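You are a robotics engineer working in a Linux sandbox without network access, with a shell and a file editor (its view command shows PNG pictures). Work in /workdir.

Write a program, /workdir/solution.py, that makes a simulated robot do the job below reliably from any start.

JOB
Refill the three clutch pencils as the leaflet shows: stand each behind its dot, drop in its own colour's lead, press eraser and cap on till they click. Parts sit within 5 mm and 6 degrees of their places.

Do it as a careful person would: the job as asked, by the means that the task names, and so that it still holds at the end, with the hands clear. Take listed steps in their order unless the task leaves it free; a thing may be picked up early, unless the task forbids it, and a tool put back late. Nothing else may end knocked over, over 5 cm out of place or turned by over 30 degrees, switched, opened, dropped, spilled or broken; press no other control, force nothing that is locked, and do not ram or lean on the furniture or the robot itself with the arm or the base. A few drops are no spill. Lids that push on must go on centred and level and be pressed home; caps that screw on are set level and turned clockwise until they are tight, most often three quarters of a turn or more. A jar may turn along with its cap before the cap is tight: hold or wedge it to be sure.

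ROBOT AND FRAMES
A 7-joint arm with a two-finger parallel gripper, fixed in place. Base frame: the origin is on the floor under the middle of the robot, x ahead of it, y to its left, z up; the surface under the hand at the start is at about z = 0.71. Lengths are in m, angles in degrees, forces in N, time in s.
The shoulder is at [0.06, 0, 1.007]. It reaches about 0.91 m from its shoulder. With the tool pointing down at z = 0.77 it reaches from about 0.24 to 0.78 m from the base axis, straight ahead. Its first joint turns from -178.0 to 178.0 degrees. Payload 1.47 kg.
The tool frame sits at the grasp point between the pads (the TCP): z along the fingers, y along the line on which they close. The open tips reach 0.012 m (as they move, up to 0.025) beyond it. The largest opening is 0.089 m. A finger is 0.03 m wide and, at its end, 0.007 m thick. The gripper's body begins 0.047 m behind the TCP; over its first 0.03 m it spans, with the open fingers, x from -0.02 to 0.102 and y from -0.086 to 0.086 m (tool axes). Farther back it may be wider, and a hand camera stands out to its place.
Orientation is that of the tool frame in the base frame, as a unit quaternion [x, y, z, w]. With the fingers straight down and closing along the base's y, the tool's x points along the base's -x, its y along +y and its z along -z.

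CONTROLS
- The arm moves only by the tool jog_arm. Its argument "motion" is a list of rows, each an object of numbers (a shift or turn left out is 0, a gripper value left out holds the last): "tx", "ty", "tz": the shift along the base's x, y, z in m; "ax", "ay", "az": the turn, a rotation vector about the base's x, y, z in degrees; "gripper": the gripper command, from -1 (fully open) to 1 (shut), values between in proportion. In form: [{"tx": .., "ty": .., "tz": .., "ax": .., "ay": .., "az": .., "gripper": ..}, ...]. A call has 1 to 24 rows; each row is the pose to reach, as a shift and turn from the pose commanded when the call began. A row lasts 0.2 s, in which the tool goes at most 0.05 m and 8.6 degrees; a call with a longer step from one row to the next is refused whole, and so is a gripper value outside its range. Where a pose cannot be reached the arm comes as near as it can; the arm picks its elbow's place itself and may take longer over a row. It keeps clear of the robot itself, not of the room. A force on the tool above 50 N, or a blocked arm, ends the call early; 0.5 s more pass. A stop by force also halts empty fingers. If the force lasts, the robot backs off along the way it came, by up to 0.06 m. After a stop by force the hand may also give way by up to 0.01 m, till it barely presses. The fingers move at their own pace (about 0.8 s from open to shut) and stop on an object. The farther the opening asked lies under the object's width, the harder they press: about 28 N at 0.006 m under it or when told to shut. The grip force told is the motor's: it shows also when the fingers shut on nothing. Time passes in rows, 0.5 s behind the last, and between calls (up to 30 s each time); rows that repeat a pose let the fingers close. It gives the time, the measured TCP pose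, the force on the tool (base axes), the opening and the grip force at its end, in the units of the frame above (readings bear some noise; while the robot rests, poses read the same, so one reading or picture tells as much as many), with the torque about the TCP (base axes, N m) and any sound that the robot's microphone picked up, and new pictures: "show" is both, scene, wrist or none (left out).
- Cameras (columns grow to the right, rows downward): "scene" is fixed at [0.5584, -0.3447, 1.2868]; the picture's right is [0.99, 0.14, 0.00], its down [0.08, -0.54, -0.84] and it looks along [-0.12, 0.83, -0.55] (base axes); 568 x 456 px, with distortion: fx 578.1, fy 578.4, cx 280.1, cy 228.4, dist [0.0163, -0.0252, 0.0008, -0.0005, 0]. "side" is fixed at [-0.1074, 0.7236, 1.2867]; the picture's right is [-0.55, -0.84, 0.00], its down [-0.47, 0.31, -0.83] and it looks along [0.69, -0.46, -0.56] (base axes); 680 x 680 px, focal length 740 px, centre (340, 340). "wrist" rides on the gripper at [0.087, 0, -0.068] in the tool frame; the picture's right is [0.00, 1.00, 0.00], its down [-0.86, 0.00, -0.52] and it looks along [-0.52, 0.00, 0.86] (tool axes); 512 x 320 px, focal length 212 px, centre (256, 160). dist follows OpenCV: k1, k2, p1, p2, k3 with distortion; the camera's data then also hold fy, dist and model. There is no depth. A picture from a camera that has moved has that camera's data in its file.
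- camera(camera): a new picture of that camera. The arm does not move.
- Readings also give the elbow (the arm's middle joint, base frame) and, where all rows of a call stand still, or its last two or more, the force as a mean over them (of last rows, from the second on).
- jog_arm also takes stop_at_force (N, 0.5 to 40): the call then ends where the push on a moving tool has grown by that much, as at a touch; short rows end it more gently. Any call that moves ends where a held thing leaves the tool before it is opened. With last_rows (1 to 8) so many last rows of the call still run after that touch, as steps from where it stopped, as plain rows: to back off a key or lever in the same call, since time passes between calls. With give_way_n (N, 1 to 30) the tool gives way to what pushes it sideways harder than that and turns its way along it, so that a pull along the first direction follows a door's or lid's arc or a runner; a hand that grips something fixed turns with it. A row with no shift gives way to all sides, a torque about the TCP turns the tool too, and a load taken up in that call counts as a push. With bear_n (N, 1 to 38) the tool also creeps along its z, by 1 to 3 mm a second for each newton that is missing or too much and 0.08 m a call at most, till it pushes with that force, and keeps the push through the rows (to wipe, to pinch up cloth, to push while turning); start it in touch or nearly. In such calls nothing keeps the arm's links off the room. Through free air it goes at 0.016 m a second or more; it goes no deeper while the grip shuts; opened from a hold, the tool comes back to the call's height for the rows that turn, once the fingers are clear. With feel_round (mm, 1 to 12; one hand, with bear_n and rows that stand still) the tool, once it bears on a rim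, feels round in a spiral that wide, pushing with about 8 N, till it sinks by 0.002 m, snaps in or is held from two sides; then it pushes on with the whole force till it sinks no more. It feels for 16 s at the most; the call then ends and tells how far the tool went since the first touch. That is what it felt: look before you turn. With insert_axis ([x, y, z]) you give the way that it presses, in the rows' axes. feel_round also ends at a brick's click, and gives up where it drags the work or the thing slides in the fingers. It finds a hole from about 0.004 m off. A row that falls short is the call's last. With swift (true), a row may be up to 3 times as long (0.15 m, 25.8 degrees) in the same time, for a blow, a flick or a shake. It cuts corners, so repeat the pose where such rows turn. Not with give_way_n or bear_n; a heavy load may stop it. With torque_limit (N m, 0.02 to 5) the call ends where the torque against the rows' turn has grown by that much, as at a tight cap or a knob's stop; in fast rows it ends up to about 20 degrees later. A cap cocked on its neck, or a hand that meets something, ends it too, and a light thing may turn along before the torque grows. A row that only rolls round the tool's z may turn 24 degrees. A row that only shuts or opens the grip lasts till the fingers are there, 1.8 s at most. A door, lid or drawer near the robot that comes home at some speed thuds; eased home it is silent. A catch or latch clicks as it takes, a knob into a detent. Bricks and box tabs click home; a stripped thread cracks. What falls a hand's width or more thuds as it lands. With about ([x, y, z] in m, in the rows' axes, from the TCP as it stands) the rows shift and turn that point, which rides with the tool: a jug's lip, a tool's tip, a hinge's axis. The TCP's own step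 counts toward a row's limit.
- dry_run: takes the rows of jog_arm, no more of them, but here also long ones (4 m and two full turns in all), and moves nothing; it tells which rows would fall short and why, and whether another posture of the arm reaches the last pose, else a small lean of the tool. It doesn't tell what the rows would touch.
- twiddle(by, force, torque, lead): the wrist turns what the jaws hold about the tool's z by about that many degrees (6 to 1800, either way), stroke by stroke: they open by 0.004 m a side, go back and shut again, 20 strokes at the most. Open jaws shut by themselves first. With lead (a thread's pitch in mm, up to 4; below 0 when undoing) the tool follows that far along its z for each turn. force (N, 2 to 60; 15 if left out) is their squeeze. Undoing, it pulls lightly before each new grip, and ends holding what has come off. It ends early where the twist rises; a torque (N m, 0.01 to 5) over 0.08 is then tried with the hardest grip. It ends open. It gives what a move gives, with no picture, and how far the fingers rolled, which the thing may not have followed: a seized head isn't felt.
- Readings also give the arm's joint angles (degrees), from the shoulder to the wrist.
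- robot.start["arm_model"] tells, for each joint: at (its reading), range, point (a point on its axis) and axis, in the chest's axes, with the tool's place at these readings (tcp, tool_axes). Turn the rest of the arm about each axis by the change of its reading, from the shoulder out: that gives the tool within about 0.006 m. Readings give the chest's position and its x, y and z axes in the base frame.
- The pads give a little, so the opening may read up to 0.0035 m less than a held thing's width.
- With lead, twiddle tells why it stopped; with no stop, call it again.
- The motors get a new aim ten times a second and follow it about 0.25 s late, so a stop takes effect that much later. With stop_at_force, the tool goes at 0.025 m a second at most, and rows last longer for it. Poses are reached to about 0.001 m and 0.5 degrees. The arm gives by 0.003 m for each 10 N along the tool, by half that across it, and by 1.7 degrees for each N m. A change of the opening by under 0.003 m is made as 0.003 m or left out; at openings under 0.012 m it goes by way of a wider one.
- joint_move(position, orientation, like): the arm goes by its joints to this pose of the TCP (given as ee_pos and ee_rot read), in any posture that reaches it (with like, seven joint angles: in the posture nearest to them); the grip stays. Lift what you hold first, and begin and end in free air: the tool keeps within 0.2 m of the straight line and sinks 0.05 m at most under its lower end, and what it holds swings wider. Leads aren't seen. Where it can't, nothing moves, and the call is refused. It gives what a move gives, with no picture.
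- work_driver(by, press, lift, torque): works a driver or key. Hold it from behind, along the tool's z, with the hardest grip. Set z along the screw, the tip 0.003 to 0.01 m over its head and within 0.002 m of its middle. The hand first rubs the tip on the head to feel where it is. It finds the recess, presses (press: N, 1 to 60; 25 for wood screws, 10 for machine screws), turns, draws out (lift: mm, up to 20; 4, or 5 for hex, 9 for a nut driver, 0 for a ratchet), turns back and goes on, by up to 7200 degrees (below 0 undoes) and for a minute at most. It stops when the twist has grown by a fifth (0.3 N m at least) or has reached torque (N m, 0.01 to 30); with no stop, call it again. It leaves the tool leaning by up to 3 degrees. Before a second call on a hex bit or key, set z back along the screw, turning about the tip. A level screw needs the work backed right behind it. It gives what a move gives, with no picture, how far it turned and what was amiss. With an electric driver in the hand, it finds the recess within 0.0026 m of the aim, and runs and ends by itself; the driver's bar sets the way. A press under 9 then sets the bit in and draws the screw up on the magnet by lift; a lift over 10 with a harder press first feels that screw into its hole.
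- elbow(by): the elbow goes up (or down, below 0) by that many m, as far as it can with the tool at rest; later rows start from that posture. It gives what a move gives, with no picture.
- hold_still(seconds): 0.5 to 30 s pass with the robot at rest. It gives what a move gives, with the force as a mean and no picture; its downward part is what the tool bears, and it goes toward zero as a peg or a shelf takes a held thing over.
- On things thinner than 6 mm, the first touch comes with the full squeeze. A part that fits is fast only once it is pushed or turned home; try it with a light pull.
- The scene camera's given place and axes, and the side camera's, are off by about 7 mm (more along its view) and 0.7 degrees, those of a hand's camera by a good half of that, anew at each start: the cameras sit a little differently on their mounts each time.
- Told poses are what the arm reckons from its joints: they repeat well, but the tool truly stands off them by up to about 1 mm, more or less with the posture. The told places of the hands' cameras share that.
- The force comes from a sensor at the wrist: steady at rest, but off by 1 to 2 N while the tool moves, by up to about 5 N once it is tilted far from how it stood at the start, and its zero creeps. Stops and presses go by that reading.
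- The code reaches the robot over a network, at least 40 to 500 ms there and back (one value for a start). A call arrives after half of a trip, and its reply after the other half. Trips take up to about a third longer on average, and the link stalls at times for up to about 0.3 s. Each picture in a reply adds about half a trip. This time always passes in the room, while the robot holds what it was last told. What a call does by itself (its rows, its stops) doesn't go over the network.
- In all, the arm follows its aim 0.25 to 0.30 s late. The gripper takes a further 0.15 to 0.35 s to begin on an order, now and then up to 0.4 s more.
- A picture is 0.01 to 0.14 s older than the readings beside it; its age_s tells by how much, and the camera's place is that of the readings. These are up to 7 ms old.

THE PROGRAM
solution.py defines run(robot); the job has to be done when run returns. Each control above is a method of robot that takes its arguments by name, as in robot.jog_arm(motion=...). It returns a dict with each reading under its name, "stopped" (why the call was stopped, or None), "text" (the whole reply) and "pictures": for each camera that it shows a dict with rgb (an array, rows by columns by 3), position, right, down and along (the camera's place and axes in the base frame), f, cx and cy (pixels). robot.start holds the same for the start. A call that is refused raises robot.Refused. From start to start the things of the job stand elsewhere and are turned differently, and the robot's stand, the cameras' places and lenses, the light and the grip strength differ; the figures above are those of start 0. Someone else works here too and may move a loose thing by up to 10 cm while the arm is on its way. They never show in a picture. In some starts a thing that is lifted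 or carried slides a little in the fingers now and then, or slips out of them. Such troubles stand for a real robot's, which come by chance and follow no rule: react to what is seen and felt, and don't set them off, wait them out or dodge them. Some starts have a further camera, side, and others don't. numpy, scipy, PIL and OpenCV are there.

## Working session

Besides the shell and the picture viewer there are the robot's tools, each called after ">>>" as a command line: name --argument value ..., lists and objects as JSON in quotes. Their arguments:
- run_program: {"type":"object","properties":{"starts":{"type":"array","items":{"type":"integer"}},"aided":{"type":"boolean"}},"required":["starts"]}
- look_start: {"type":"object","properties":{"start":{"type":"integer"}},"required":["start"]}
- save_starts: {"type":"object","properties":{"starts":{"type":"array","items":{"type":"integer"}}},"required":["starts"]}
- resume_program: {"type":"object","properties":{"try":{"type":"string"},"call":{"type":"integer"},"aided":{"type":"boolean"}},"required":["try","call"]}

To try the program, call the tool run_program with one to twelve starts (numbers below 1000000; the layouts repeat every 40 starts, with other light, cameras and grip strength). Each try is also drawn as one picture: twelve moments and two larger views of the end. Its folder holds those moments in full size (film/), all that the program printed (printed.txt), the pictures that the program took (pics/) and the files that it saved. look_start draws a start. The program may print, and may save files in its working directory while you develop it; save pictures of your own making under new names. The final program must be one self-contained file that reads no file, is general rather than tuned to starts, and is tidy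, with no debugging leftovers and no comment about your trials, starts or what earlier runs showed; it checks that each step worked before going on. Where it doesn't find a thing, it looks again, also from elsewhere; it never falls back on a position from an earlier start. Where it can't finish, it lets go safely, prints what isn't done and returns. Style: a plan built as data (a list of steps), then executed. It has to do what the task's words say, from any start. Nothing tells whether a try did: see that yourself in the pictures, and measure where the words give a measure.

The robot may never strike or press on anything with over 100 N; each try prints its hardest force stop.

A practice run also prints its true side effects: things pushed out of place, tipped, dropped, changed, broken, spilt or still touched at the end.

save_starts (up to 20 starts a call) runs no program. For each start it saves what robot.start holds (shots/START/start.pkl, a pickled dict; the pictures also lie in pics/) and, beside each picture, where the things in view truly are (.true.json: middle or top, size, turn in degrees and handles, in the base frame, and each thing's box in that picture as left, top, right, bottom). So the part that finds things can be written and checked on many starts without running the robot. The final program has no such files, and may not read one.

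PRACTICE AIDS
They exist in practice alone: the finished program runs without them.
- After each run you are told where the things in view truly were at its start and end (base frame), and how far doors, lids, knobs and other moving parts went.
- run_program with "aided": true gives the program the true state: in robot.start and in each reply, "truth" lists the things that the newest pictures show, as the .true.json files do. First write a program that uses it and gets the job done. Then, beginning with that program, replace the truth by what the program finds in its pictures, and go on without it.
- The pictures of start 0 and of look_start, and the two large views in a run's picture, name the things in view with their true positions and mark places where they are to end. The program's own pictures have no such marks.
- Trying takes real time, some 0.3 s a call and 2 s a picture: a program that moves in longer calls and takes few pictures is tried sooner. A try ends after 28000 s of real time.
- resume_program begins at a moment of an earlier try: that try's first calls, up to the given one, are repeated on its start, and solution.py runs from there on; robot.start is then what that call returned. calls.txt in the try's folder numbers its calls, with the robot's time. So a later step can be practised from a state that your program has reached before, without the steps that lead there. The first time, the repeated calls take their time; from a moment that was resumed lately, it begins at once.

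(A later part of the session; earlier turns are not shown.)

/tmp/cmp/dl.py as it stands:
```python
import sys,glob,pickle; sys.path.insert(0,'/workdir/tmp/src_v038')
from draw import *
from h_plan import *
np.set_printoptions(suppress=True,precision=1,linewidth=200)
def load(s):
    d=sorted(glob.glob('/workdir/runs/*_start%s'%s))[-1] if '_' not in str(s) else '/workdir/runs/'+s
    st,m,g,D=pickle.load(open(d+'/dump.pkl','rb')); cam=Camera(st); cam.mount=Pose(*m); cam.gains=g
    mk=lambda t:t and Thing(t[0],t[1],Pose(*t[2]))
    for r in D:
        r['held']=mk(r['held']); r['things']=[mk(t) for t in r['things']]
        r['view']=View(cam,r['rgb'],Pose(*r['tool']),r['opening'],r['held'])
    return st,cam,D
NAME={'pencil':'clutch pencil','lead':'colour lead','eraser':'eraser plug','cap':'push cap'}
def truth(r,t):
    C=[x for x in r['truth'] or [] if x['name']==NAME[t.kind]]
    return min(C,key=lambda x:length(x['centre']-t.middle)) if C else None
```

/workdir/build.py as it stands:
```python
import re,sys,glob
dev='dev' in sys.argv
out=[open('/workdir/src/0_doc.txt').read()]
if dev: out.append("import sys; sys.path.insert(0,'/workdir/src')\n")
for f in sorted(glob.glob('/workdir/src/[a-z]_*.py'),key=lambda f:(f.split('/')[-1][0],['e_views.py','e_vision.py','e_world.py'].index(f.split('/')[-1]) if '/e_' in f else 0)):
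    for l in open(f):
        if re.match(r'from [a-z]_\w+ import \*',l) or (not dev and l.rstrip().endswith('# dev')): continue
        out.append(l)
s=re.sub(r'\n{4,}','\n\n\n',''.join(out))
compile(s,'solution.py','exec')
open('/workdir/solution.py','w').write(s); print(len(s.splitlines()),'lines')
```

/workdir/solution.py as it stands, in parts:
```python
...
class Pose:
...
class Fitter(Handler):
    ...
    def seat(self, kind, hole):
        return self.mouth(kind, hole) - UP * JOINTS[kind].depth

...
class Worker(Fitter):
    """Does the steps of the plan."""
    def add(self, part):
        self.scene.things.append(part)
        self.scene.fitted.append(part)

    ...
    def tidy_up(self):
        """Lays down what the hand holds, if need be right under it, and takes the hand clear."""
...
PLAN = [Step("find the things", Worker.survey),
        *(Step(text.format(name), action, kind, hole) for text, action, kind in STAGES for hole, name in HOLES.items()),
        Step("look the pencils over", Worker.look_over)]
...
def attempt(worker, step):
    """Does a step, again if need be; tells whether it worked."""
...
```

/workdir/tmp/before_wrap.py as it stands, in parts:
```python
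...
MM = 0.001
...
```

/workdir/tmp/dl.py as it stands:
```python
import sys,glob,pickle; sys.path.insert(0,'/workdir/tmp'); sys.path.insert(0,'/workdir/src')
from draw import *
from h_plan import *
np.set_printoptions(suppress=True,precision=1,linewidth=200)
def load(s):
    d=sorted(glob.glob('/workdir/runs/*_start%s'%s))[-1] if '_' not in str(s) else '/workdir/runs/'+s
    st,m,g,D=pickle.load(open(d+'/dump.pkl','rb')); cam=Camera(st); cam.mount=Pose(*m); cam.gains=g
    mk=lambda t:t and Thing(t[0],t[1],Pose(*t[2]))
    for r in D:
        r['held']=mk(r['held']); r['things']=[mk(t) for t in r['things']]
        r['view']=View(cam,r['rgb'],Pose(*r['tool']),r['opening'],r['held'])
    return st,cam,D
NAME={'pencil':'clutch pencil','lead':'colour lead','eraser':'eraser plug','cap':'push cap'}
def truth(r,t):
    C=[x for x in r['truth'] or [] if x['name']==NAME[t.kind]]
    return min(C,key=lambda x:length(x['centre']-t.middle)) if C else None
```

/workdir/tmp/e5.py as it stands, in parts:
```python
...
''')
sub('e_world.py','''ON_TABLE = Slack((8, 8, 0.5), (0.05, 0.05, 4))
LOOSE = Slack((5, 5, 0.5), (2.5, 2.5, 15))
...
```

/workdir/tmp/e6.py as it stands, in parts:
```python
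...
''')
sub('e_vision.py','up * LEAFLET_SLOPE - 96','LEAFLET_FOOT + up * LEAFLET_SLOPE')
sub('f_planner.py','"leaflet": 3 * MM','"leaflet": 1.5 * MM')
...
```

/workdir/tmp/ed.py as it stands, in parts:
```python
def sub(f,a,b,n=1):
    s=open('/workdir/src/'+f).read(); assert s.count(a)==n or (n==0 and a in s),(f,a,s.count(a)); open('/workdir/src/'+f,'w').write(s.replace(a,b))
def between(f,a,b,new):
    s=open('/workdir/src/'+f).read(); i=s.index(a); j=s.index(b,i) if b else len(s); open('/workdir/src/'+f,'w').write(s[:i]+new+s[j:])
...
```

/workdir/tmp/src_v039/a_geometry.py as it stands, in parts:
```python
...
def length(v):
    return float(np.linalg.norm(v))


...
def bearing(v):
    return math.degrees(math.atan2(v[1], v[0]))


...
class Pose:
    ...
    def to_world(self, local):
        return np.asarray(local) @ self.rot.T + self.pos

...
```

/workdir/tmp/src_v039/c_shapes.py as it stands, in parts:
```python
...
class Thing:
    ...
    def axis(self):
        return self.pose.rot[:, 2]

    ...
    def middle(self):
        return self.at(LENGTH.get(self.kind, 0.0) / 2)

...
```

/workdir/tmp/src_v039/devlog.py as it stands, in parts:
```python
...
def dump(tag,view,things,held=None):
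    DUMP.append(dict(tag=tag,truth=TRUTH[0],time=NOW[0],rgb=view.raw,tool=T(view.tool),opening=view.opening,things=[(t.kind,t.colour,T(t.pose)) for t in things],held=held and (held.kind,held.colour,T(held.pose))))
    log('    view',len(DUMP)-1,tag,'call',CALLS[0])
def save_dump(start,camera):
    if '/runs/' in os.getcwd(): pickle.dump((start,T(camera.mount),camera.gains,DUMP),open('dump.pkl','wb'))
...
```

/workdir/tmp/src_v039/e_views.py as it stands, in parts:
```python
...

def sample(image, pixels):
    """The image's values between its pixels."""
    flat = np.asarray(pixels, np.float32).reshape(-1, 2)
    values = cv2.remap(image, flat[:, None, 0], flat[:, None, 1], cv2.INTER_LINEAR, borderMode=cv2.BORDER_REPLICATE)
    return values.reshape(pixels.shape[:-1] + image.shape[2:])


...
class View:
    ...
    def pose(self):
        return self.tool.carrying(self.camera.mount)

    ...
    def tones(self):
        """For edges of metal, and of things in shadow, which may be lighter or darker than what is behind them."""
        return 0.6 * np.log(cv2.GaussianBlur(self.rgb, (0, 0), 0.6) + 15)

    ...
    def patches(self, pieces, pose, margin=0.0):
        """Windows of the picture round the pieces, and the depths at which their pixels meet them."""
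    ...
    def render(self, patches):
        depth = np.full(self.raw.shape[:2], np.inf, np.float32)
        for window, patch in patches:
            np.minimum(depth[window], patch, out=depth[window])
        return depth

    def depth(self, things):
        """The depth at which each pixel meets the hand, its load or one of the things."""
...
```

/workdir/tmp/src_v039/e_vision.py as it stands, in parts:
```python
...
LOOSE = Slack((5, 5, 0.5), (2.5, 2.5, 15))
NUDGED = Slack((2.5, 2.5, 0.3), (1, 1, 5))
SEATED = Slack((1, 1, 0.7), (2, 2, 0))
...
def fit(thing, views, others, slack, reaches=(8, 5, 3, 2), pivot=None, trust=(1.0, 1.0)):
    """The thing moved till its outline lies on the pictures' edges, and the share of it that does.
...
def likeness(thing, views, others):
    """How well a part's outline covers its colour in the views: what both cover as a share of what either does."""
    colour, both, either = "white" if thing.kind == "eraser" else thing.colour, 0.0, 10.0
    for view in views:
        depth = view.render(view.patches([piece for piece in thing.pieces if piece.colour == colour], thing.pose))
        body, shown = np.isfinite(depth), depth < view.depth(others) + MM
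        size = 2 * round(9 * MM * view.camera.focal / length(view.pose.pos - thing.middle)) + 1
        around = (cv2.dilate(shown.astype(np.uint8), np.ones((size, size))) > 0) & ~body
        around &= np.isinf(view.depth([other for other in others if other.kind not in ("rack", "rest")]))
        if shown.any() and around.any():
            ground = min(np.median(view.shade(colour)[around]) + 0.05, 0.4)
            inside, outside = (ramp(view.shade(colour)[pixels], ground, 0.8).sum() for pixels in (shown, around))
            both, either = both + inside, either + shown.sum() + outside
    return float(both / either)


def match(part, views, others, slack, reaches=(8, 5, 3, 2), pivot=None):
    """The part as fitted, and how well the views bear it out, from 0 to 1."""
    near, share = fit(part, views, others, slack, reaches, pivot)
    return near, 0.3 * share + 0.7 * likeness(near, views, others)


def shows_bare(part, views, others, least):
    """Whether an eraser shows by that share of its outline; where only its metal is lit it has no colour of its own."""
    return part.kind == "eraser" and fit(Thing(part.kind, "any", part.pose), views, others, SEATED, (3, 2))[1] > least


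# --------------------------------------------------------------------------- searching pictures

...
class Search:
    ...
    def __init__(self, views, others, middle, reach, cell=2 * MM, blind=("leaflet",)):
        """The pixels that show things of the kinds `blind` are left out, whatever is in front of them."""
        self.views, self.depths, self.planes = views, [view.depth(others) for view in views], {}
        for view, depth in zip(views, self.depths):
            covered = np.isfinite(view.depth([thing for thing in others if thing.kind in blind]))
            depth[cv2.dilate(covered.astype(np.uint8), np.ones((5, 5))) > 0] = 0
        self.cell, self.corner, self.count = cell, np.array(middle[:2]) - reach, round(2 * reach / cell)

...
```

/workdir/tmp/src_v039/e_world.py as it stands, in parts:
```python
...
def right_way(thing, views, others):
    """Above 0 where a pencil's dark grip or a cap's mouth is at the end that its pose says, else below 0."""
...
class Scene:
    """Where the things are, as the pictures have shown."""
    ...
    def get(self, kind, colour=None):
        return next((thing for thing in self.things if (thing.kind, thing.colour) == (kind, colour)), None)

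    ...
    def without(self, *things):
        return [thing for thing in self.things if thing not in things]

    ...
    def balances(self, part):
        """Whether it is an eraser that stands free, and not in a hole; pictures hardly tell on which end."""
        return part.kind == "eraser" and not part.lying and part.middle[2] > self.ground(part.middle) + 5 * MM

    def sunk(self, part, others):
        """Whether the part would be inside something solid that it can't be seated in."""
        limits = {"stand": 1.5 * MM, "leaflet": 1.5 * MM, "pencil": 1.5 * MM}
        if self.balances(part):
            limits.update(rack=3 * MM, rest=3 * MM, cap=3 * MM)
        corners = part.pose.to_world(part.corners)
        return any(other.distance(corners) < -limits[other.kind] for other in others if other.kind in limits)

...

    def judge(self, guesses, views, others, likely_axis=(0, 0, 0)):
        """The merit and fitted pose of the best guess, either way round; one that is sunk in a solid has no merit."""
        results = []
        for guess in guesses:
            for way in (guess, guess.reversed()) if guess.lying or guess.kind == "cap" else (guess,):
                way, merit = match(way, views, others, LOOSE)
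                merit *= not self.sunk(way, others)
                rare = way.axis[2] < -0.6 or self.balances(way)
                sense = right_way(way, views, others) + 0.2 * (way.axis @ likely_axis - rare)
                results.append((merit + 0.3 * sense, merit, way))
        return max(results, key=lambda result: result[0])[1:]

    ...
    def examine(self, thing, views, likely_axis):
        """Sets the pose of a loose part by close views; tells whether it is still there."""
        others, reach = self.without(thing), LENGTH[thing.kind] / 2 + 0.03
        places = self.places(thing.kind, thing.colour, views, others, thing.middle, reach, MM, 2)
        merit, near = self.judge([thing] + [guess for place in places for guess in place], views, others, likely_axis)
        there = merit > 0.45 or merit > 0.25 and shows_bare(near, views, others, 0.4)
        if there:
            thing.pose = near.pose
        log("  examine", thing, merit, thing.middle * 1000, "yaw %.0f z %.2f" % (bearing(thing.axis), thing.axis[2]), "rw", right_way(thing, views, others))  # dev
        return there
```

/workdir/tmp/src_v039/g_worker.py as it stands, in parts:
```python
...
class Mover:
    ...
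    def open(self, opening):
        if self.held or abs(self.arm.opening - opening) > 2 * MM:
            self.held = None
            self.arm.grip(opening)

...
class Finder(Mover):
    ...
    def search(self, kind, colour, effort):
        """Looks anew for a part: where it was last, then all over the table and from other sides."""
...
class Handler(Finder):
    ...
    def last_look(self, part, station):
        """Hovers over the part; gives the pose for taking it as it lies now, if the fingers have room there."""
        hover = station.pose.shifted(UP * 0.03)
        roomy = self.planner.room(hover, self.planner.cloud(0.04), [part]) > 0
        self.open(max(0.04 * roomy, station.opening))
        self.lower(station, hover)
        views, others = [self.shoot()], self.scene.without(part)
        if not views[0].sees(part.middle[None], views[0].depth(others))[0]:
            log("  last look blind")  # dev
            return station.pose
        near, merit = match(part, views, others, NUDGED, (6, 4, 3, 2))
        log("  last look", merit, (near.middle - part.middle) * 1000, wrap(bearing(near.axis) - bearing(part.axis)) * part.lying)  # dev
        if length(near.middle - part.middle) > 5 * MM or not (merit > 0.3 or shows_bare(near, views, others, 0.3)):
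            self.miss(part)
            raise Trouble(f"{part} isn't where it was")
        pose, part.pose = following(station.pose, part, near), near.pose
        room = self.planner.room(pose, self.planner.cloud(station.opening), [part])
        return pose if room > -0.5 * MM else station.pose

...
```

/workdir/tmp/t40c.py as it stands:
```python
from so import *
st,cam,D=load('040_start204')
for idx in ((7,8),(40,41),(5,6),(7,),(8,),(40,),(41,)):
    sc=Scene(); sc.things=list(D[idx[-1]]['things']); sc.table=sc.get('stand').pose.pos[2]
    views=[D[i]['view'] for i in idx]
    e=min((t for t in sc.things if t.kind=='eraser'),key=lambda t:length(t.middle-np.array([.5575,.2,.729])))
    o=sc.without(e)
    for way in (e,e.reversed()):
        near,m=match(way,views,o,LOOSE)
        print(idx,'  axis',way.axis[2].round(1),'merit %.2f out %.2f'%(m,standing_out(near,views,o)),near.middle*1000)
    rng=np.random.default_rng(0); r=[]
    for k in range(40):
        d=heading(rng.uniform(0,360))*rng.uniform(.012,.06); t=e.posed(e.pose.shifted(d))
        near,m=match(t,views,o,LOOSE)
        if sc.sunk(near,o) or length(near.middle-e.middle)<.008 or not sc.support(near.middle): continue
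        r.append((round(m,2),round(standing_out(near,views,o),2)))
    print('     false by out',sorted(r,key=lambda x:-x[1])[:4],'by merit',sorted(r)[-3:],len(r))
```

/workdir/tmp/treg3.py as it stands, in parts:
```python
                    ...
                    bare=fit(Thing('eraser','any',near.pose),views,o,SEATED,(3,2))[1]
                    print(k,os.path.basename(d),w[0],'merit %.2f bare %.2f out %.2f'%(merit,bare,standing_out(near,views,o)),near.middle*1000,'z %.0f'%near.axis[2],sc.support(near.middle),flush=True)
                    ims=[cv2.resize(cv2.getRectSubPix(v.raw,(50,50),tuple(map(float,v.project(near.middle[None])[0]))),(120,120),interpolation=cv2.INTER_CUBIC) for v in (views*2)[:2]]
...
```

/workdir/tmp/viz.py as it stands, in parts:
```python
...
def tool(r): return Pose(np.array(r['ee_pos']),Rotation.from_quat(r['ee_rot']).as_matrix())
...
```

View /workdir/tmp/a.png

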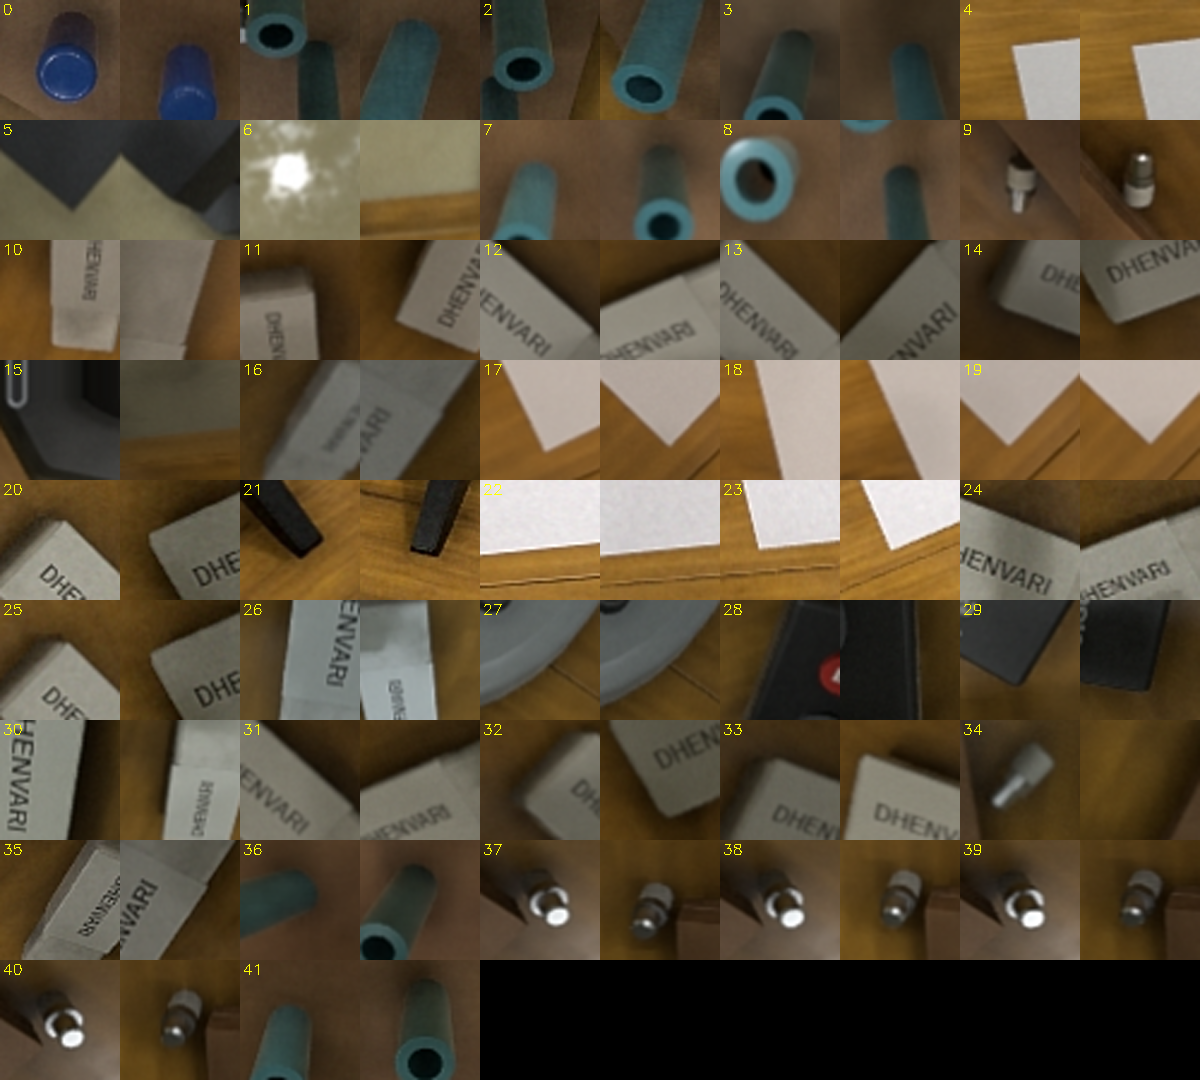

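```bash
cd /workdir && python3 - <<'EOF'
import sys; sys.path.insert(0,'tmp')
from ed import *
W='e_world.py'
sub(W,'''        if self.balances(part):
            limits.update(rack=3 * MM, rest=3 * MM, cap=3 * MM)
''','''        if part.kind == "eraser" and part.lying or self.balances(part):
            limits.update(rack=3 * MM, cap=3 * MM)
''')
EOF
cd tmp && cat > so.py <<'EOF'
from dl import *
def so(part, views, others, pc, k, c):
    shares=[]
    for view in views:
        behind = view.depth(others)
        shown = (view.render(view.patches(part.pieces, part.pose)) < behind + MM).astype(np.uint8)
        heights = view.pose.pos[2] + behind * np.minimum(view.camera.rays @ view.pose.rot[2], -1e-6)
        covered = cv2.dilate((heights > part.middle[2] - 2 * MM).astype(np.uint8), np.ones((5, 5)))
        ring = cv2.dilate(shown, np.ones((15, 15))) > (cv2.dilate(shown, np.ones((5, 5))) | covered)
        if shown.any() and ring.any():
            off = np.abs(view.tones - np.median(view.tones[ring], 0)).max(-1)
            shares += list(off[shown>0] > c + k * np.percentile(off[ring], pc))
    return np.mean(shares) if shares else 0
def standing_out(part, views, others): return so(part,views,others,90,1.2,.01)
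def variants(part, views, others): return ' '.join('%.2f'%so(part,views,others,*a) for a in ((90,1.2,.01),(80,1.2,.02),(85,1.1,.02),(95,1.0,.02),(90,1.0,.03)))
EOF
sed -i "s/,near.middle\*1000,'z %.0f'/,'|',variants(near,views,o),'|',near.middle*1000,'z %.0f'/" treg3.py && time python3 treg3.py; python3 t40c.py | sed 's/np.float64//g'
```

```text
0 040_start204 1050.5 merit 0.27 bare 0.24 out 0.44 | 0.44 0.76 0.74 0.30 0.48 | [555.9 199.3 727.8] z -1 the rack
1 040_start204 1208.4 merit 0.26 bare 0.25 out 0.82 | 0.82 0.86 0.86 0.75 0.84 | [583.1 211.  723.9] z -0 the rack
2 037_start169 841.3 merit 0.16 bare 0.03 out 0.56 | 0.56 0.58 0.58 0.54 0.54 | [657.5 326.1 725.3] z -0 the rack
3 034_start150 1176.8 merit 0.33 bare 0.45 out 0.00 | 0.00 0.00 0.00 0.00 0.00 | [1040.9  327.5  714.3] z 0 None
4 031_start193 641.0 merit 0.18 bare 0.10 out 0.00 | 0.00 0.00 0.00 0.00 0.00 | [156.4 202.9 714.7] z 0 None
5 031_start193 760.6 merit 0.19 bare 0.13 out 0.29 | 0.29 0.31 0.30 0.29 0.30 | [533.5  73.6 714.8] z 0 None
6 031_start193 978.5 merit 0.16 bare 0.07 out 0.53 | 0.53 0.53 0.53 0.50 0.51 | [687.2 301.3 725.7] z 0 the rack
7 029_start136 440.9 merit 0.47 bare 0.39 out 0.77 | 0.77 0.88 0.79 0.76 0.78 | [602.  128.5 714. ] z -0 None
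8 029_start136 613.3 merit 0.23 bare 0.26 out 0.00 | 0.00 0.00 0.00 0.00 0.00 | [376.1 607.5 714.2] z 0 None
9 029_start136 818.4 merit 0.28 bare 0.33 out 0.00 | 0.00 0.00 0.00 0.26 0.26 | [351.1 640.8 717.3] z 1 None
10 029_start135 873.0 merit 0.23 bare 0.29 out 0.00 | 0.00 0.00 0.00 0.00 0.00 | [367.2 703.1 713.7] z 0 None
11 029_start135 930.3 merit 0.23 bare 0.23 out 0.00 | 0.00 0.00 0.00 0.00 0.00 | [366.9 704.3 714.1] z -0 None
12 029_start135 957.0 merit 0.27 bare 0.31 out 0.00 | 0.00 0.00 0.00 0.00 0.00 | [342.6 697.5 714.7] z -0 None
13 029_start135 988.9 merit 0.22 bare 0.06 out 0.00 | 0.00 0.00 0.00 0.00 0.00 | [235.7 426.1 713.8] z 0 None
14 029_start132 634.4 merit 0.22 bare 0.27 out 0.00 | 0.00 0.00 0.00 0.00 0.00 | [152.2 683.4 714.9] z -0 None
15 029_start131 815.8 merit 0.28 bare 0.39 out 0.00 | 0.00 0.00 0.00 0.00 0.00 | [947.3  84.  713. ] z 0 None
16 029_start131 869.0 merit 0.25 bare 0.26 out 0.00 | 0.00 0.00 0.00 0.00 0.00 | [1046.4  189.7  713. ] z -0 None
17 029_start131 898.0 merit 0.26 bare 0.39 out 0.00 | 0.00 0.00 0.00 0.00 0.00 | [946.   79.9 716.8] z -1 None
18 029_start125 446.1 merit 0.28 bare 0.28 out 0.00 | 0.00 0.00 0.00 0.01 0.00 | [314.4 748.  718.4] z -1 None
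19 029_start125 755.2 merit 0.18 bare 0.28 out 0.14 | 0.14 0.16 0.18 0.13 0.16 | [931.4 431.9 717.9] z -1 None
20 029_start125 876.4 merit 0.28 bare 0.32 out 0.00 | 0.00 0.00 0.00 0.00 0.00 | [1047.4  188.   714. ] z 0 None
21 029_start125 920.0 merit 0.32 bare 0.43 out 0.00 | 0.00 0.00 0.00 0.00 0.00 | [1017.9  216.7  713.9] z 0 None
22 029_start125 1250.4 merit 0.22 bare 0.21 out 0.00 | 0.00 0.00 0.00 0.00 0.00 | [331.  738.1 714.2] z 0 None
23 029_start125 1521.6 merit 0.29 bare 0.31 out 0.00 | 0.00 0.00 0.00 0.20 0.17 | [313.8 748.3 717.9] z -1 None
24 029_start124 460.6 merit 0.23 bare 0.29 out 0.00 | 0.00 0.00 0.00 0.00 0.00 | [224.1 613.6 714.2] z 0 None
25 029_start123 920.8 merit 0.26 bare 0.36 out 0.00 | 0.00 0.00 0.00 0.00 0.00 | [129.9 939.3 713.7] z -0 None
26 029_start123 1028.6 merit 0.23 bare 0.14 out 0.00 | 0.00 0.00 0.00 0.00 0.00 | [186.8 711.  713.7] z -0 None
27 029_start123 1054.9 merit 0.25 bare 0.21 out 0.00 | 0.00 0.03 0.04 0.04 0.04 | [316.1 711.8 713.8] z 0 None
28 029_start123 1450.8 merit 0.24 bare 0.29 out 0.00 | 0.00 0.00 0.00 0.00 0.00 | [330.7 597.  713.8] z 0 None
29 029_start122 819.0 merit 0.21 bare 0.23 out 0.00 | 0.00 0.00 0.00 0.00 0.00 | [333.7 737.5 714.1] z -0 None
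30 029_start122 865.1 merit 0.28 bare 0.27 out 0.00 | 0.00 0.00 0.00 0.01 0.00 | [305.7 739.8 715.4] z -0 None
31 029_start122 890.5 merit 0.27 bare 0.30 out 0.00 | 0.00 0.00 0.00 0.00 0.00 | [316.1 746.6 714.5] z 0 None
32 028_start153 656.7 merit 0.44 bare 0.29 out 0.52 | 0.52 0.54 0.54 0.51 0.53 | [700.6 341.4 714.2] z 0 None
33 028_start121 475.9 merit 0.20 bare 0.28 out 0.00 | 0.00 0.00 0.00 0.00 0.00 | [185.4 649.5 714.9] z -0 None
34 027_start113 848.9 merit 0.31 bare 0.32 out 0.42 | 0.42 0.50 0.50 0.42 0.46 | [731.9 298.4 714.5] z -0 None
35 027_start113 906.4 merit 0.35 bare 0.46 out 0.57 | 0.57 0.63 0.66 0.57 0.66 | [732.  301.  717.6] z -1 None
36 027_start113 1025.3 merit 0.36 bare 0.49 out 0.52 | 0.52 0.65 0.66 0.52 0.64 | [731.8 301.  717.6] z -1 None
37 027_start113 1128.9 merit 0.33 bare 0.45 out 0.53 | 0.53 0.64 0.66 0.50 0.63 | [732.  301.2 717.5] z -1 None
38 026_start103 812.2 merit 0.18 bare 0.08 out 0.50 | 0.50 0.58 0.57 0.44 0.48 | [650.  122.6 724.7] z -0 the rack
(7, 8)   axis -1.0 merit 0.27 out 0.44 [555.9 199.3 727.8]
(7, 8)   axis 1.0 merit 0.25 out 0.33 [556.8 198.1 727.9]
     false by out [(0.17, (0.5)), (0.21, (0.47)), (0.01, (0.23)), (0.12, (0.21))] by merit [(0.13, (0.02)), (0.17, (0.5)), (0.21, (0.47))] 31
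(40, 41)   axis -1.0 merit 0.27 out 0.54 [556.4 200.4 727.8]
(40, 41)   axis 1.0 merit 0.29 out 0.34 [557.1 200.  727.5]
     false by out [(0.17, (0.56)), (0.15, (0.27)), (0.14, (0.25)), (0.12, (0.12))] by merit [(0.14, (0.25)), (0.15, (0.27)), (0.17, (0.56))] 29
(5, 6)   axis -1.0 merit 0.46 out 0.88 [555.6 200.9 727.9]
(5, 6)   axis 1.0 merit 0.36 out 0.79 [554.9 199.1 727.9]
     false by out [(0.27, (0.8)), (0.23, (0.66)), (0.19, (0.62)), (0.26, (0.34))] by merit [(0.23, (0.66)), (0.26, (0.34)), (0.27, (0.8))] 26
(7,)   axis -1.0 merit 0.22 out 0.86 [558.3 201.2 728. ]
(7,)   axis 1.0 merit 0.21 out 0.84 [558.8 202.8 728. ]
     false by out [(0.18, (0.48)), (0.19, (0.45)), (0.15, (0.44)), (0.08, (0.16))] by merit [(0.18, (0.48)), (0.19, (0.45)), (0.2, (0.0))] 32
(8,)   axis -1.0 merit 0.44 out 0.31 [555.9 199.3 727.9]
(8,)   axis 1.0 merit 0.36 out 0.24 [556.7 197.4 727.9]
     false by out [(0.27, (0.64)), (0.26, (0.5)), (0.22, (0.44)), (0.0, (0.37))] by merit [(0.26, (0.5)), (0.27, (0.64)), (0.29, (0.08))] 31
(40,)   axis -1.0 merit 0.35 out 0.81 [558.2 201.1 727.9]
(40,)   axis 1.0 merit 0.30 out 0.35 [557.1 201.2 727.9]
     false by out [(0.06, (0.62)), (0.04, (0.16)), (0.1, (0.11)), (0.04, (0.05))] by merit [(0.04, (0.16)), (0.06, (0.62)), (0.1, (0.11))] 28
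(41,)   axis -1.0 merit 0.43 out 0.87 [555.8 199.1 728. ]
(41,)   axis 1.0 merit 0.37 out 0.65 [556.5 196.9 727.9]
     false by out [(0.23, (1.0)), (0.23, (1.0)), (0.2, (0.89)), (0.25, (0.33))] by merit [(0.23, (1.0)), (0.24, (0.31)), (0.25, (0.33))] 31
real	0m27.243s
user	0m25.669s
sys	0m1.524s
```

```bash
cd /workdir && python3 - <<'EOF'
import sys; sys.path.insert(0,'tmp')
from ed import *
V='e_vision.py'; W='e_world.py'
between(V,'def match(part, views','# --------------------------------------------------------------------------- searching pictures','''def contrast(part, views, others):
    """The share of an eraser that stands out from plain ground all round it; in shade it has no colour of its own."""
    odd, count, foot = 0, 20, part.pose.to_world(part.corners)[:, 2].min()
    for view in views if part.kind == "eraser" else ():
        heights = view.pose.pos[2] + view.depth(others) * np.minimum(view.camera.rays @ view.pose.rot[2], -1e-6)
        body, ground = np.isfinite(view.render(view.patches(part.pieces, part.pose))), ~grown(heights > foot + 3 * MM, 2)
        around = grown(body, 7) & ~grown(body, 2) & ground
        if around.any():
            off = np.abs(view.tones - np.median(view.tones[around], 0)).max(-1)
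            odd += np.sum(off[body & ground] > 0.02 + 1.1 * np.percentile(off[around], 85))
            count += np.sum(body & ground)
    return float(odd / count)


def match(part, views, others, slack, reaches=(8, 5, 3, 2), pivot=None, cover=likeness):
    """The part as fitted, and how well the views bear it out, from 0 to 1."""
    near, share = fit(part, views, others, slack, reaches, pivot)
    return near, 0.3 * share + 0.7 * cover(near, views, others)


''')
sub(V,'''        size = 2 * round(9 * MM * view.camera.focal / length(view.pose.pos - thing.middle)) + 1
        around = (cv2.dilate(shown.astype(np.uint8), np.ones((size, size))) > 0) & ~body
''','''        around = grown(shown, round(9 * MM * view.camera.focal / length(view.pose.pos - thing.middle))) & ~body
''')
sub(V,'''            depth[cv2.dilate(covered.astype(np.uint8), np.ones((5, 5))) > 0] = 0
''','''            depth[grown(covered, 2)] = 0
''')
sub('e_views.py','''def sample(image, pixels):''','''def grown(mask, by):
    return cv2.dilate(mask.astype(np.uint8), np.ones((2 * by + 1, 2 * by + 1))) > 0


def sample(image, pixels):''')
sub(W,'def judge(self, guesses, views, others, likely_axis=(0, 0, 0)):','def judge(self, guesses, views, others, likely_axis=(0, 0, 0), cover=likeness):')
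sub(W,'way, merit = match(way, views, others, LOOSE)','way, merit = match(way, views, others, LOOSE, cover=cover)')
between(W,'        merit, near = self.judge([thing] + [guess',None,'''        guesses = [thing] + [guess for place in places for guess in place]
        merit, near = self.judge(guesses, views, others, likely_axis)
        if 0.2 < merit <= 0.45:
            log("  doubtful", merit, near.middle * 1000)  # dev
            merit, near = self.judge(guesses, views, others, likely_axis, contrast)
        if merit > 0.45:
            thing.pose = near.pose
        log("  examine", thing, merit, thing.middle * 1000, "yaw %.0f z %.2f" % (bearing(thing.axis), thing.axis[2]), "rw", right_way(thing, views, others))  # dev
        return merit > 0.45
''')
sub(G,'not (merit > 0.3 or shows_bare(near, views, others, 0.3))','max(merit, contrast(near, views, others)) < 0.3')
EOF
cd tmp && cat > treg4.py <<'EOF'
from dl import *
import re,os
for d in sorted(glob.glob('/workdir/runs/0[234]*'))[::-1]:
    if not os.path.exists(d+'/dump.pkl') or os.path.basename(d)<'026': continue
    st,cam,D=load(os.path.basename(d)); idx=[]
    for l in open(d+'/log.txt'):
        w=l.split()
        if w[1]=='view': idx.append(int(w[2]))
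        elif w[1]=='examine' and w[3]=='eraser':
            m=re.search(r'eraser ([\d.]+) \[(.*?)\] yaw (\S+) z (\S+)',l); p=np.array(m[2].split(),float)/1000
            idx=[i for i in idx[-2:] if D[i]['tag']=='shoot_from']; sc=Scene(); sc.things=list(D[idx[-1]]['things']); sc.table=sc.get('stand').pose.pos[2]
            e=min((t for t in sc.things if t.kind=='eraser'),key=lambda t:length(t.middle-p)); views=[D[i]['view'] for i in idx]; o=sc.without(e)
            if float(m[1])<.5:
                places=sc.places('eraser',None,views,o,e.middle,.038,MM,2); g=[e]+[g for pl in places for g in pl]
                merit,near=sc.judge(g,views,o)
                if merit>.15 and merit<.5:
                    m2,n2=sc.judge(g,views,o,cover=contrast)
                    if m2>.15 or merit>.3: print(os.path.basename(d),w[0],'merit %.2f'%merit,near.middle*1000,'z %.0f'%near.axis[2],'| contrast %.2f'%m2,n2.middle*1000,'z %.0f'%n2.axis[2],'yaw %.0f %.0f'%(bearing(near.axis),bearing(n2.axis)),flush=True)
            idx=[]
        elif w[1] not in '.!': idx=[]
EOF
time python3 treg4.py; sed -i 's/from so import \*/from dl import *\nstanding_out=contrast/' t40c.py; python3 t40c.py | sed 's/np.float64//g'
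```

```text
040_start204 1050.5 merit 0.27 [555.9 199.3 727.8] z -1 | contrast 0.62 [555.9 199.4 727.9] z -1 yaw -160 -159
040_start204 1208.4 merit 0.26 [583.1 211.  723.9] z -0 | contrast 0.60 [583.1 211.  723.9] z -0 yaw -40 -40
037_start169 841.3 merit 0.16 [657.5 326.1 725.3] z -0 | contrast 0.20 [657.5 326.1 725.3] z -0 yaw 68 68
034_start150 1176.8 merit 0.33 [1040.9  327.5  714.3] z 0 | contrast 0.13 [1040.9  327.5  714.3] z 0 yaw 42 42
031_start193 760.6 merit 0.19 [533.5  73.6 714.8] z 0 | contrast 0.64 [503.9  74.9 718.6] z -1 yaw -53 -94
031_start193 978.5 merit 0.16 [687.2 301.3 725.7] z 0 | contrast 0.15 [687.2 301.3 725.7] z 0 yaw -60 -60
029_start136 440.9 merit 0.47 [602.  128.5 714. ] z -0 | contrast 0.71 [602.  130.7 714.4] z 0 yaw 96 -71
029_start135 988.9 merit 0.22 [235.7 426.1 713.8] z 0 | contrast 0.31 [223.2 453.4 713.8] z 0 yaw 144 141
029_start125 755.2 merit 0.18 [931.4 431.9 717.9] z -1 | contrast 0.17 [931.4 431.9 717.9] z -1 yaw -144 -144
029_start125 920.0 merit 0.32 [1017.9  216.7  713.9] z 0 | contrast 0.12 [1017.9  216.7  713.9] z 0 yaw 128 128
029_start123 1028.6 merit 0.23 [186.8 711.  713.7] z -0 | contrast 0.18 [155.  709.4 717.8] z -1 yaw 9 62
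028_start153 656.7 merit 0.44 [700.6 341.4 714.2] z 0 | contrast 0.48 [700.6 341.4 714.2] z 0 yaw 85 85
027_start113 848.9 merit 0.31 [731.9 298.4 714.5] z -0 | contrast 0.55 [731.8 300.9 717.7] z -1 yaw 130 173
027_start113 906.4 merit 0.35 [732.  301.  717.6] z -1 | contrast 0.58 [732.  301.  717.6] z -1 yaw 84 84
027_start113 1025.3 merit 0.36 [731.8 301.  717.6] z -1 | contrast 0.59 [731.9 301.  717.6] z -1 yaw 124 113
027_start113 1128.9 merit 0.33 [732.  301.2 717.5] z -1 | contrast 0.58 [732.  301.2 717.5] z -1 yaw 129 129
026_start103 812.2 merit 0.18 [650.  122.6 724.7] z -0 | contrast 0.30 [649.  120.5 724.9] z 0 yaw -14 175
(7, 8)   axis -1.0 merit 0.27 out 0.71 [555.9 199.3 727.8]
(7, 8)   axis 1.0 merit 0.25 out 0.60 [556.8 198.1 727.9]
     false by out [(0.21, 0.49), (0.17, 0.4), (0.12, 0.28), (0.01, 0.24)] by merit [(0.13, 0.09), (0.17, 0.4), (0.21, 0.49)] 31
(40, 41)   axis -1.0 merit 0.27 out 0.67 [556.4 200.4 727.8]
(40, 41)   axis 1.0 merit 0.29 out 0.57 [557.1 200.  727.5]
     false by out [(0.15, 0.31), (0.14, 0.29), (0.12, 0.16), (0.07, 0.11)] by merit [(0.14, 0.29), (0.15, 0.31), (0.17, 0.02)] 29
(5, 6)   axis -1.0 merit 0.46 out 0.87 [555.6 200.9 727.9]
(5, 6)   axis 1.0 merit 0.36 out 0.80 [554.9 199.1 727.9]
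     false by out [(0.26, 0.48), (0.19, 0.32), (0.23, 0.28), (0.13, 0.17)] by merit [(0.23, 0.28), (0.26, 0.48), (0.27, 0.09)] 26
(7,)   axis -1.0 merit 0.22 out 0.80 [558.3 201.2 728. ]
(7,)   axis 1.0 merit 0.21 out 0.62 [558.8 202.8 728. ]
     false by out [(0.19, 0.47), (0.18, 0.39), (0.02, 0.16), (0.01, 0.11)] by merit [(0.18, 0.39), (0.19, 0.47), (0.2, 0.0)] 32
(8,)   axis -1.0 merit 0.44 out 0.76 [555.9 199.3 727.9]
(8,)   axis 1.0 merit 0.36 out 0.71 [556.7 197.4 727.9]
     false by out [(0.27, 0.68), (0.29, 0.57), (0.22, 0.48), (0.0, 0.41)] by merit [(0.26, 0.24), (0.27, 0.68), (0.29, 0.57)] 31
(40,)   axis -1.0 merit 0.35 out 0.86 [558.2 201.1 727.9]
(40,)   axis 1.0 merit 0.30 out 0.56 [557.1 201.2 727.9]
     false by out [(0.04, 0.22), (0.04, 0.17), (0.1, 0.14), (0.0, 0.05)] by merit [(0.04, 0.22), (0.06, 0.0), (0.1, 0.14)] 28
(41,)   axis -1.0 merit 0.43 out 0.90 [555.8 199.1 728. ]
(41,)   axis 1.0 merit 0.37 out 0.86 [556.5 196.9 727.9]
     false by out [(0.0, 0.27), (0.24, 0.27), (0.25, 0.26), (0.0, 0.25)] by merit [(0.23, 0.0), (0.24, 0.27), (0.25, 0.26)] 31
real	0m36.186s
user	0m33.347s
sys	0m2.162s
```

```bash
cd /workdir && python3 - <<'EOF'
import sys; sys.path.insert(0,'tmp')
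from ed import *
V='e_vision.py'; W='e_world.py'
sub(W,'''        if 0.2 < merit <= 0.45:
''','''        if 0.2 < merit <= 0.45:
            guesses = [guess for guess in guesses if length(guess.middle - thing.middle) < 8 * MM]
''')
sub(V,'''            count += np.sum(body & ground)
''','''            count += (body.sum() + np.sum(body & ground)) / 2
''')
sub(V,'''    odd, count, foot = 0, 20, part''','''    odd, count, foot = 0, 1, part''')
sub(V,'''        body, ground = np.isfinite(view.render(view.patches(part.pieces, part.pose))), ~grown(heights > foot + 3 * MM, 2)
''','''        body = np.isfinite(view.render(view.patches(part.pieces, part.pose)))
        ground = ~grown(heights > foot + 3 * MM, 2)
''')
EOF
cd tmp && sed -i 's/m2,n2=sc.judge(g,/m2,n2=sc.judge([x for x in g if length(x.middle-e.middle)<.008],/' treg4.py && python3 treg4.py;  python3 t40c.py | sed 's/np.float64//g'
```

```text
040_start204 1050.5 merit 0.27 [555.9 199.3 727.8] z -1 | contrast 0.63 [555.9 199.4 727.9] z -1 yaw -160 -159
040_start204 1208.4 merit 0.26 [583.1 211.  723.9] z -0 | contrast 0.56 [556.4 200.4 727.8] z -1 yaw -40 -145
034_start150 1176.8 merit 0.33 [1040.9  327.5  714.3] z 0 | contrast 0.13 [1040.9  327.5  714.3] z 0 yaw 42 42
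031_start193 760.6 merit 0.19 [533.5  73.6 714.8] z 0 | contrast 0.27 [533.5  73.6 714.8] z 0 yaw -53 -53
029_start136 440.9 merit 0.47 [602.  128.5 714. ] z -0 | contrast 0.68 [602.  130.7 714.4] z 0 yaw 96 -71
029_start135 988.9 merit 0.22 [235.7 426.1 713.8] z 0 | contrast 0.32 [223.2 453.4 713.8] z 0 yaw 144 141
029_start125 755.2 merit 0.18 [931.4 431.9 717.9] z -1 | contrast 0.20 [931.4 431.9 717.9] z -1 yaw -144 -144
029_start125 920.0 merit 0.32 [1017.9  216.7  713.9] z 0 | contrast 0.05 [1042.2  247.9  717.9] z -1 yaw 128 -71
029_start123 1028.6 merit 0.23 [186.8 711.  713.7] z -0 | contrast 0.18 [155.  709.4 717.8] z -1 yaw 9 62
028_start153 656.7 merit 0.44 [700.6 341.4 714.2] z 0 | contrast 0.49 [700.6 341.4 714.2] z 0 yaw 85 85
027_start113 848.9 merit 0.31 [731.9 298.4 714.5] z -0 | contrast 0.56 [731.8 300.9 717.7] z -1 yaw 130 173
027_start113 906.4 merit 0.35 [732.  301.  717.6] z -1 | contrast 0.60 [732.  301.  717.6] z -1 yaw 84 84
027_start113 1025.3 merit 0.36 [731.8 301.  717.6] z -1 | contrast 0.61 [731.9 301.  717.6] z -1 yaw 124 113
027_start113 1128.9 merit 0.33 [732.  301.2 717.5] z -1 | contrast 0.60 [732.  301.2 717.5] z -1 yaw 129 129
026_start103 812.2 merit 0.18 [650.  122.6 724.7] z -0 | contrast 0.18 [649.  120.5 724.9] z 0 yaw -14 175
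(7, 8)   axis -1.0 merit 0.27 out 0.72 [555.9 199.3 727.8]
(7, 8)   axis 1.0 merit 0.25 out 0.61 [556.8 198.1 727.9]
     false by out [(0.17, 0.27), (0.01, 0.24), (0.12, 0.24), (0.21, 0.23)] by merit [(0.13, 0.09), (0.17, 0.27), (0.21, 0.23)] 31
(40, 41)   axis -1.0 merit 0.27 out 0.69 [556.4 200.4 727.8]
(40, 41)   axis 1.0 merit 0.29 out 0.59 [557.1 200.  727.5]
     false by out [(0.15, 0.28), (0.14, 0.26), (0.07, 0.12), (0.06, 0.1)] by merit [(0.14, 0.26), (0.15, 0.28), (0.17, 0.0)] 29
(5, 6)   axis -1.0 merit 0.46 out 0.97 [555.6 200.9 727.9]
(5, 6)   axis 1.0 merit 0.36 out 0.89 [554.9 199.1 727.9]
     false by out [(0.26, 0.54), (0.19, 0.28), (0.23, 0.23), (0.12, 0.2)] by merit [(0.23, 0.23), (0.26, 0.54), (0.27, 0.04)] 26
(7,)   axis -1.0 merit 0.22 out 0.60 [558.3 201.2 728. ]
(7,)   axis 1.0 merit 0.21 out 0.36 [558.8 202.8 728. ]
     false by out [(0.19, 0.3), (0.18, 0.23), (0.02, 0.17), (0.01, 0.11)] by merit [(0.18, 0.23), (0.19, 0.3), (0.2, 0.0)] 32
(8,)   axis -1.0 merit 0.44 out 0.82 [555.9 199.3 727.9]
(8,)   axis 1.0 merit 0.36 out 0.76 [556.7 197.4 727.9]
     false by out [(0.22, 0.51), (0.0, 0.44), (0.27, 0.42), (0.29, 0.39)] by merit [(0.26, 0.15), (0.27, 0.42), (0.29, 0.39)] 31
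(40,)   axis -1.0 merit 0.35 out 0.92 [558.2 201.1 727.9]
(40,)   axis 1.0 merit 0.30 out 0.60 [557.1 201.2 727.9]
     false by out [(0.04, 0.24), (0.04, 0.18), (0.1, 0.15), (0.01, 0.04)] by merit [(0.04, 0.24), (0.06, 0.0), (0.1, 0.15)] 28
(41,)   axis -1.0 merit 0.43 out 0.97 [555.8 199.1 728. ]
(41,)   axis 1.0 merit 0.37 out 0.92 [556.5 196.9 727.9]
     false by out [(0.0, 0.3), (0.0, 0.27), (0.24, 0.22), (0.25, 0.21)] by merit [(0.23, 0.0), (0.24, 0.22), (0.25, 0.21)] 31
```

```bash
cd /workdir/tmp && cat > treg5.py <<'EOF'
from dl import *
import re,os
M=[]
for d in sorted(glob.glob('/workdir/runs/0[234]*'))[::-1]:
    if not os.path.exists(d+'/dump.pkl') or os.path.basename(d)<'026': continue
    D=None; last=None; kind=None; L=open(d+'/log.txt').read().splitlines()
    for n,l in enumerate(L):
        w=l.split()
        if w[1]=='view': last=int(w[2])
        elif w[1]=='grasp': kind=w[3]
        elif w[1:3]==['last','look'] and kind=='eraser' and w[3]!='blind':
            M.append(float(w[3]))
            if float(w[3])<.45:
                if D is None: st,cam,D=load(os.path.basename(d))
                sc=Scene(); sc.things=list(D[last]['things']); v=D[last]['view']; sc.table=sc.get('stand').pose.pos[2]
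                e=min((t for t in sc.things if t.kind=='eraser'),key=lambda t:length((t.middle-v.tool.to_world((0,0,.02)))[:2])); o=sc.without(e)
                near,m=match(e,[v],o,NUDGED,(6,4,3,2))
                nxt=next(x for x in L[n+1:] if 'gripped' in x or 'TROUBLE' in x)
                print(os.path.basename(d),w[0],w[3],'merit %.2f bare %.2f contrast %.2f'%(m,fit(Thing('eraser','any',near.pose),[v],o,SEATED,(3,2))[1],contrast(near,[v],o)),e.middle*1000,'z %.0f'%e.axis[2],nxt[:70])
print(len(M),np.percentile(M,[0,2,5,50]).round(2).tolist())
EOF
python3 treg5.py
```

```text
037_start169 565.0 0.00 merit 0.00 bare 0.00 contrast 0.00 [714.4 110.6 714.6] z -0  565.0 TROUBLE the eraser isn't where it was
031_start193 463.5 0.00 merit 0.00 bare 0.00 contrast 0.04 [652.6 204.9 715.4] z 0  463.5 TROUBLE the eraser isn't where it was
031_start127 713.2 0.33 merit 0.33 bare 0.45 contrast 0.89 [462.7 199.3 714.8] z -0  722.2   gripped the eraser 7.60 [ 0.1 -0.1 -0.1]
031_start127 965.4 0.43 merit 0.43 bare 0.29 contrast 0.53 [362.2 314.8 719.3] z -1  974.1   gripped the eraser 8.40 [-0.1  0.3 -0.2]
029_start136 557.1 0.43 merit 0.43 bare 0.44 contrast 0.00 [724.9 123.4 723.6] z 1  564.8   gripped the eraser 8.10 [ 0.2 -0.6 -0.2]
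029_start135 842.9 0.00 merit 0.00 bare 0.00 contrast 0.00 [620.  385.2 713.6] z -0  842.9 TROUBLE the eraser isn't where it was
029_start125 627.0 0.37 merit 0.36 bare 0.30 contrast 0.73 [706.7 330.9 716.9] z -1  635.0   gripped the eraser 16.80 [0.3 0.1 0.2]
027_start119 890.0 0.43 merit 0.43 bare 0.22 contrast 0.70 [460.9 181.8 714.4] z -0  899.7   gripped the eraser 8.40 [-0.7  0.5  0.6]
027_start117 443.1 0.00 merit 0.00 bare 0.00 contrast 0.00 [624.2  23.8 714.6] z -0  443.1 TROUBLE the eraser isn't where it was
026_start109 661.0 0.32 merit 0.36 bare 0.18 contrast 0.40 [577.9 158.8 713.9] z -0  670.5   gripped the eraser 8.00 [0.  0.4 0.6]
026_start105 582.5 0.00 merit 0.00 bare 0.00 contrast 0.00 [453.  187.5 713.9] z -0  582.5 TROUBLE the eraser isn't where it was
026_start105 972.7 0.35 merit 0.40 bare 0.22 contrast 0.64 [498.2 118.7 714.3] z -0  981.3   gripped the eraser 8.40 [ 0.3 -0.   0.9]
246 [0.0, 0.29, 0.47, 0.72]
```

```bash
cd /workdir && cat > tmp/harness204.txt <<'EOF'


def run(robot):
    S = pickle.load(open('/workdir/tmp/h204.pkl', 'rb'))
    w = Worker(robot); sc = w.scene
    w.camera.mount, w.camera.gains = Pose(*S['mount']), S['gains']
    sc.things = [Thing(k, c, Pose(*p)) for k, c, p in S['things']]
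    sc.dots, sc.table, sc.margins = S['dots'], S['table'], S['margins']
    for hole in (1, 0, 2):
        w.pencils[hole] = Thing('pencil', sc.dots[hole], Pose(w.seat('pencil', hole), np.eye(3))); w.add(w.pencils[hole])
        if hole < 2: w.add(Thing('eraser', None, Pose(w.seat('eraser', hole), np.eye(3))))
    w.last_seen['eraser', None] = np.array([.55, .2, .73])
    try:
        for step in PLAN[9:10]:
            print(step.text, attempt(w, step))
        w.tidy_up()
    finally:
        save_dump(robot.start, w.camera)
EOF
python3 build.py dev && cat tmp/harness204.txt >> solution.py
```

```text
2060 lines
```

>>> resume_program --try "038_start204" --call 441

```text
start 204: the program ran to its end; ended at 1156 s after 74 calls; force stops 0; side effects: none; picture: runs/041_start204/film.png
truly, at the start (base frame, m): pencil stand middle [0.376, 0.282, 0.738], turned 167.0 degrees; clutch pencil middle [0.165, 0.478, 0.738], turned 161.0 degrees; colour lead middle [0.619, 0.159, 0.769], turned -45.0 degrees; clutch pencil middle [0.18, 0.523, 0.738], turned 161.0 degrees; colour lead middle [0.555, 0.223, 0.769], turned -45.0 degrees; clutch pencil middle [0.149, 0.433, 0.738], turned 161.0 degrees; colour lead middle [0.587, 0.191, 0.769], turned -45.0 degrees; eraser plug middle [0.681, 0.161, 0.714], turned -37.0 degrees; push cap middle [0.548, 0.088, 0.735], turned -45.0 degrees; eraser plug middle [0.552, 0.156, 0.723], turned -45.0 degrees; push cap middle [0.516, 0.12, 0.735], turned -45.0 degrees; eraser plug middle [0.613, 0.214, 0.714], turned -140.0 degrees; push cap middle [0.47, 0.147, 0.728], turned 152.0 degrees; pencil rest middle [0.162, 0.479, 0.723], turned -19.0 degrees; eraser middle [0.226, 0.622, 0.716], turned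 -30.0 degrees; remote volume down button middle [0.147, 0.764, 0.729], slid to -0.0 (shut 0.0, open 0.002)
truly, at the end (base frame, m): pencil stand middle [0.376, 0.281, 0.738], turned 167.0 degrees; clutch pencil middle [0.424, 0.265, 0.785], turned 0.0 degrees; clutch pencil middle [0.375, 0.277, 0.785], turned 30.0 degrees; clutch pencil middle [0.326, 0.287, 0.785], turned 75.0 degrees; eraser plug middle [0.326, 0.286, 0.85], turned 72.0 degrees; push cap middle [0.548, 0.088, 0.735], turned -45.0 degrees; eraser plug middle [0.374, 0.276, 0.85], turned 150.0 degrees; push cap middle [0.516, 0.12, 0.735], turned -45.0 degrees; eraser plug middle [0.423, 0.265, 0.85], turned 13.0 degrees; push cap middle [0.469, 0.147, 0.728], turned 152.0 degrees; pencil leaflet middle [0.558, 0.482, 0.843], turned -38.0 degrees; pencil rest middle [0.162, 0.479, 0.723], turned -19.0 degrees; refill rack middle [0.551, 0.155, 0.735], turned -45.0 degrees; top grey drawer middle [0.34, 0.397, 0.549], slid to 0.0 (shut 0.0, open 0.4); eraser middle [0.226, 0.622, 0.716], turned -30.0 degrees
truly, parts that move: remote volume down button slides from 0 (shut) to 2 (open) mm: -0 at the start, -0 to -0 on the way, -0 at the end; top grey drawer slides from 0 (shut) to 400 (open) mm: 0 at the start, 0 to 0 on the way, 0 at the end
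press an eraser into the right pencil True
```

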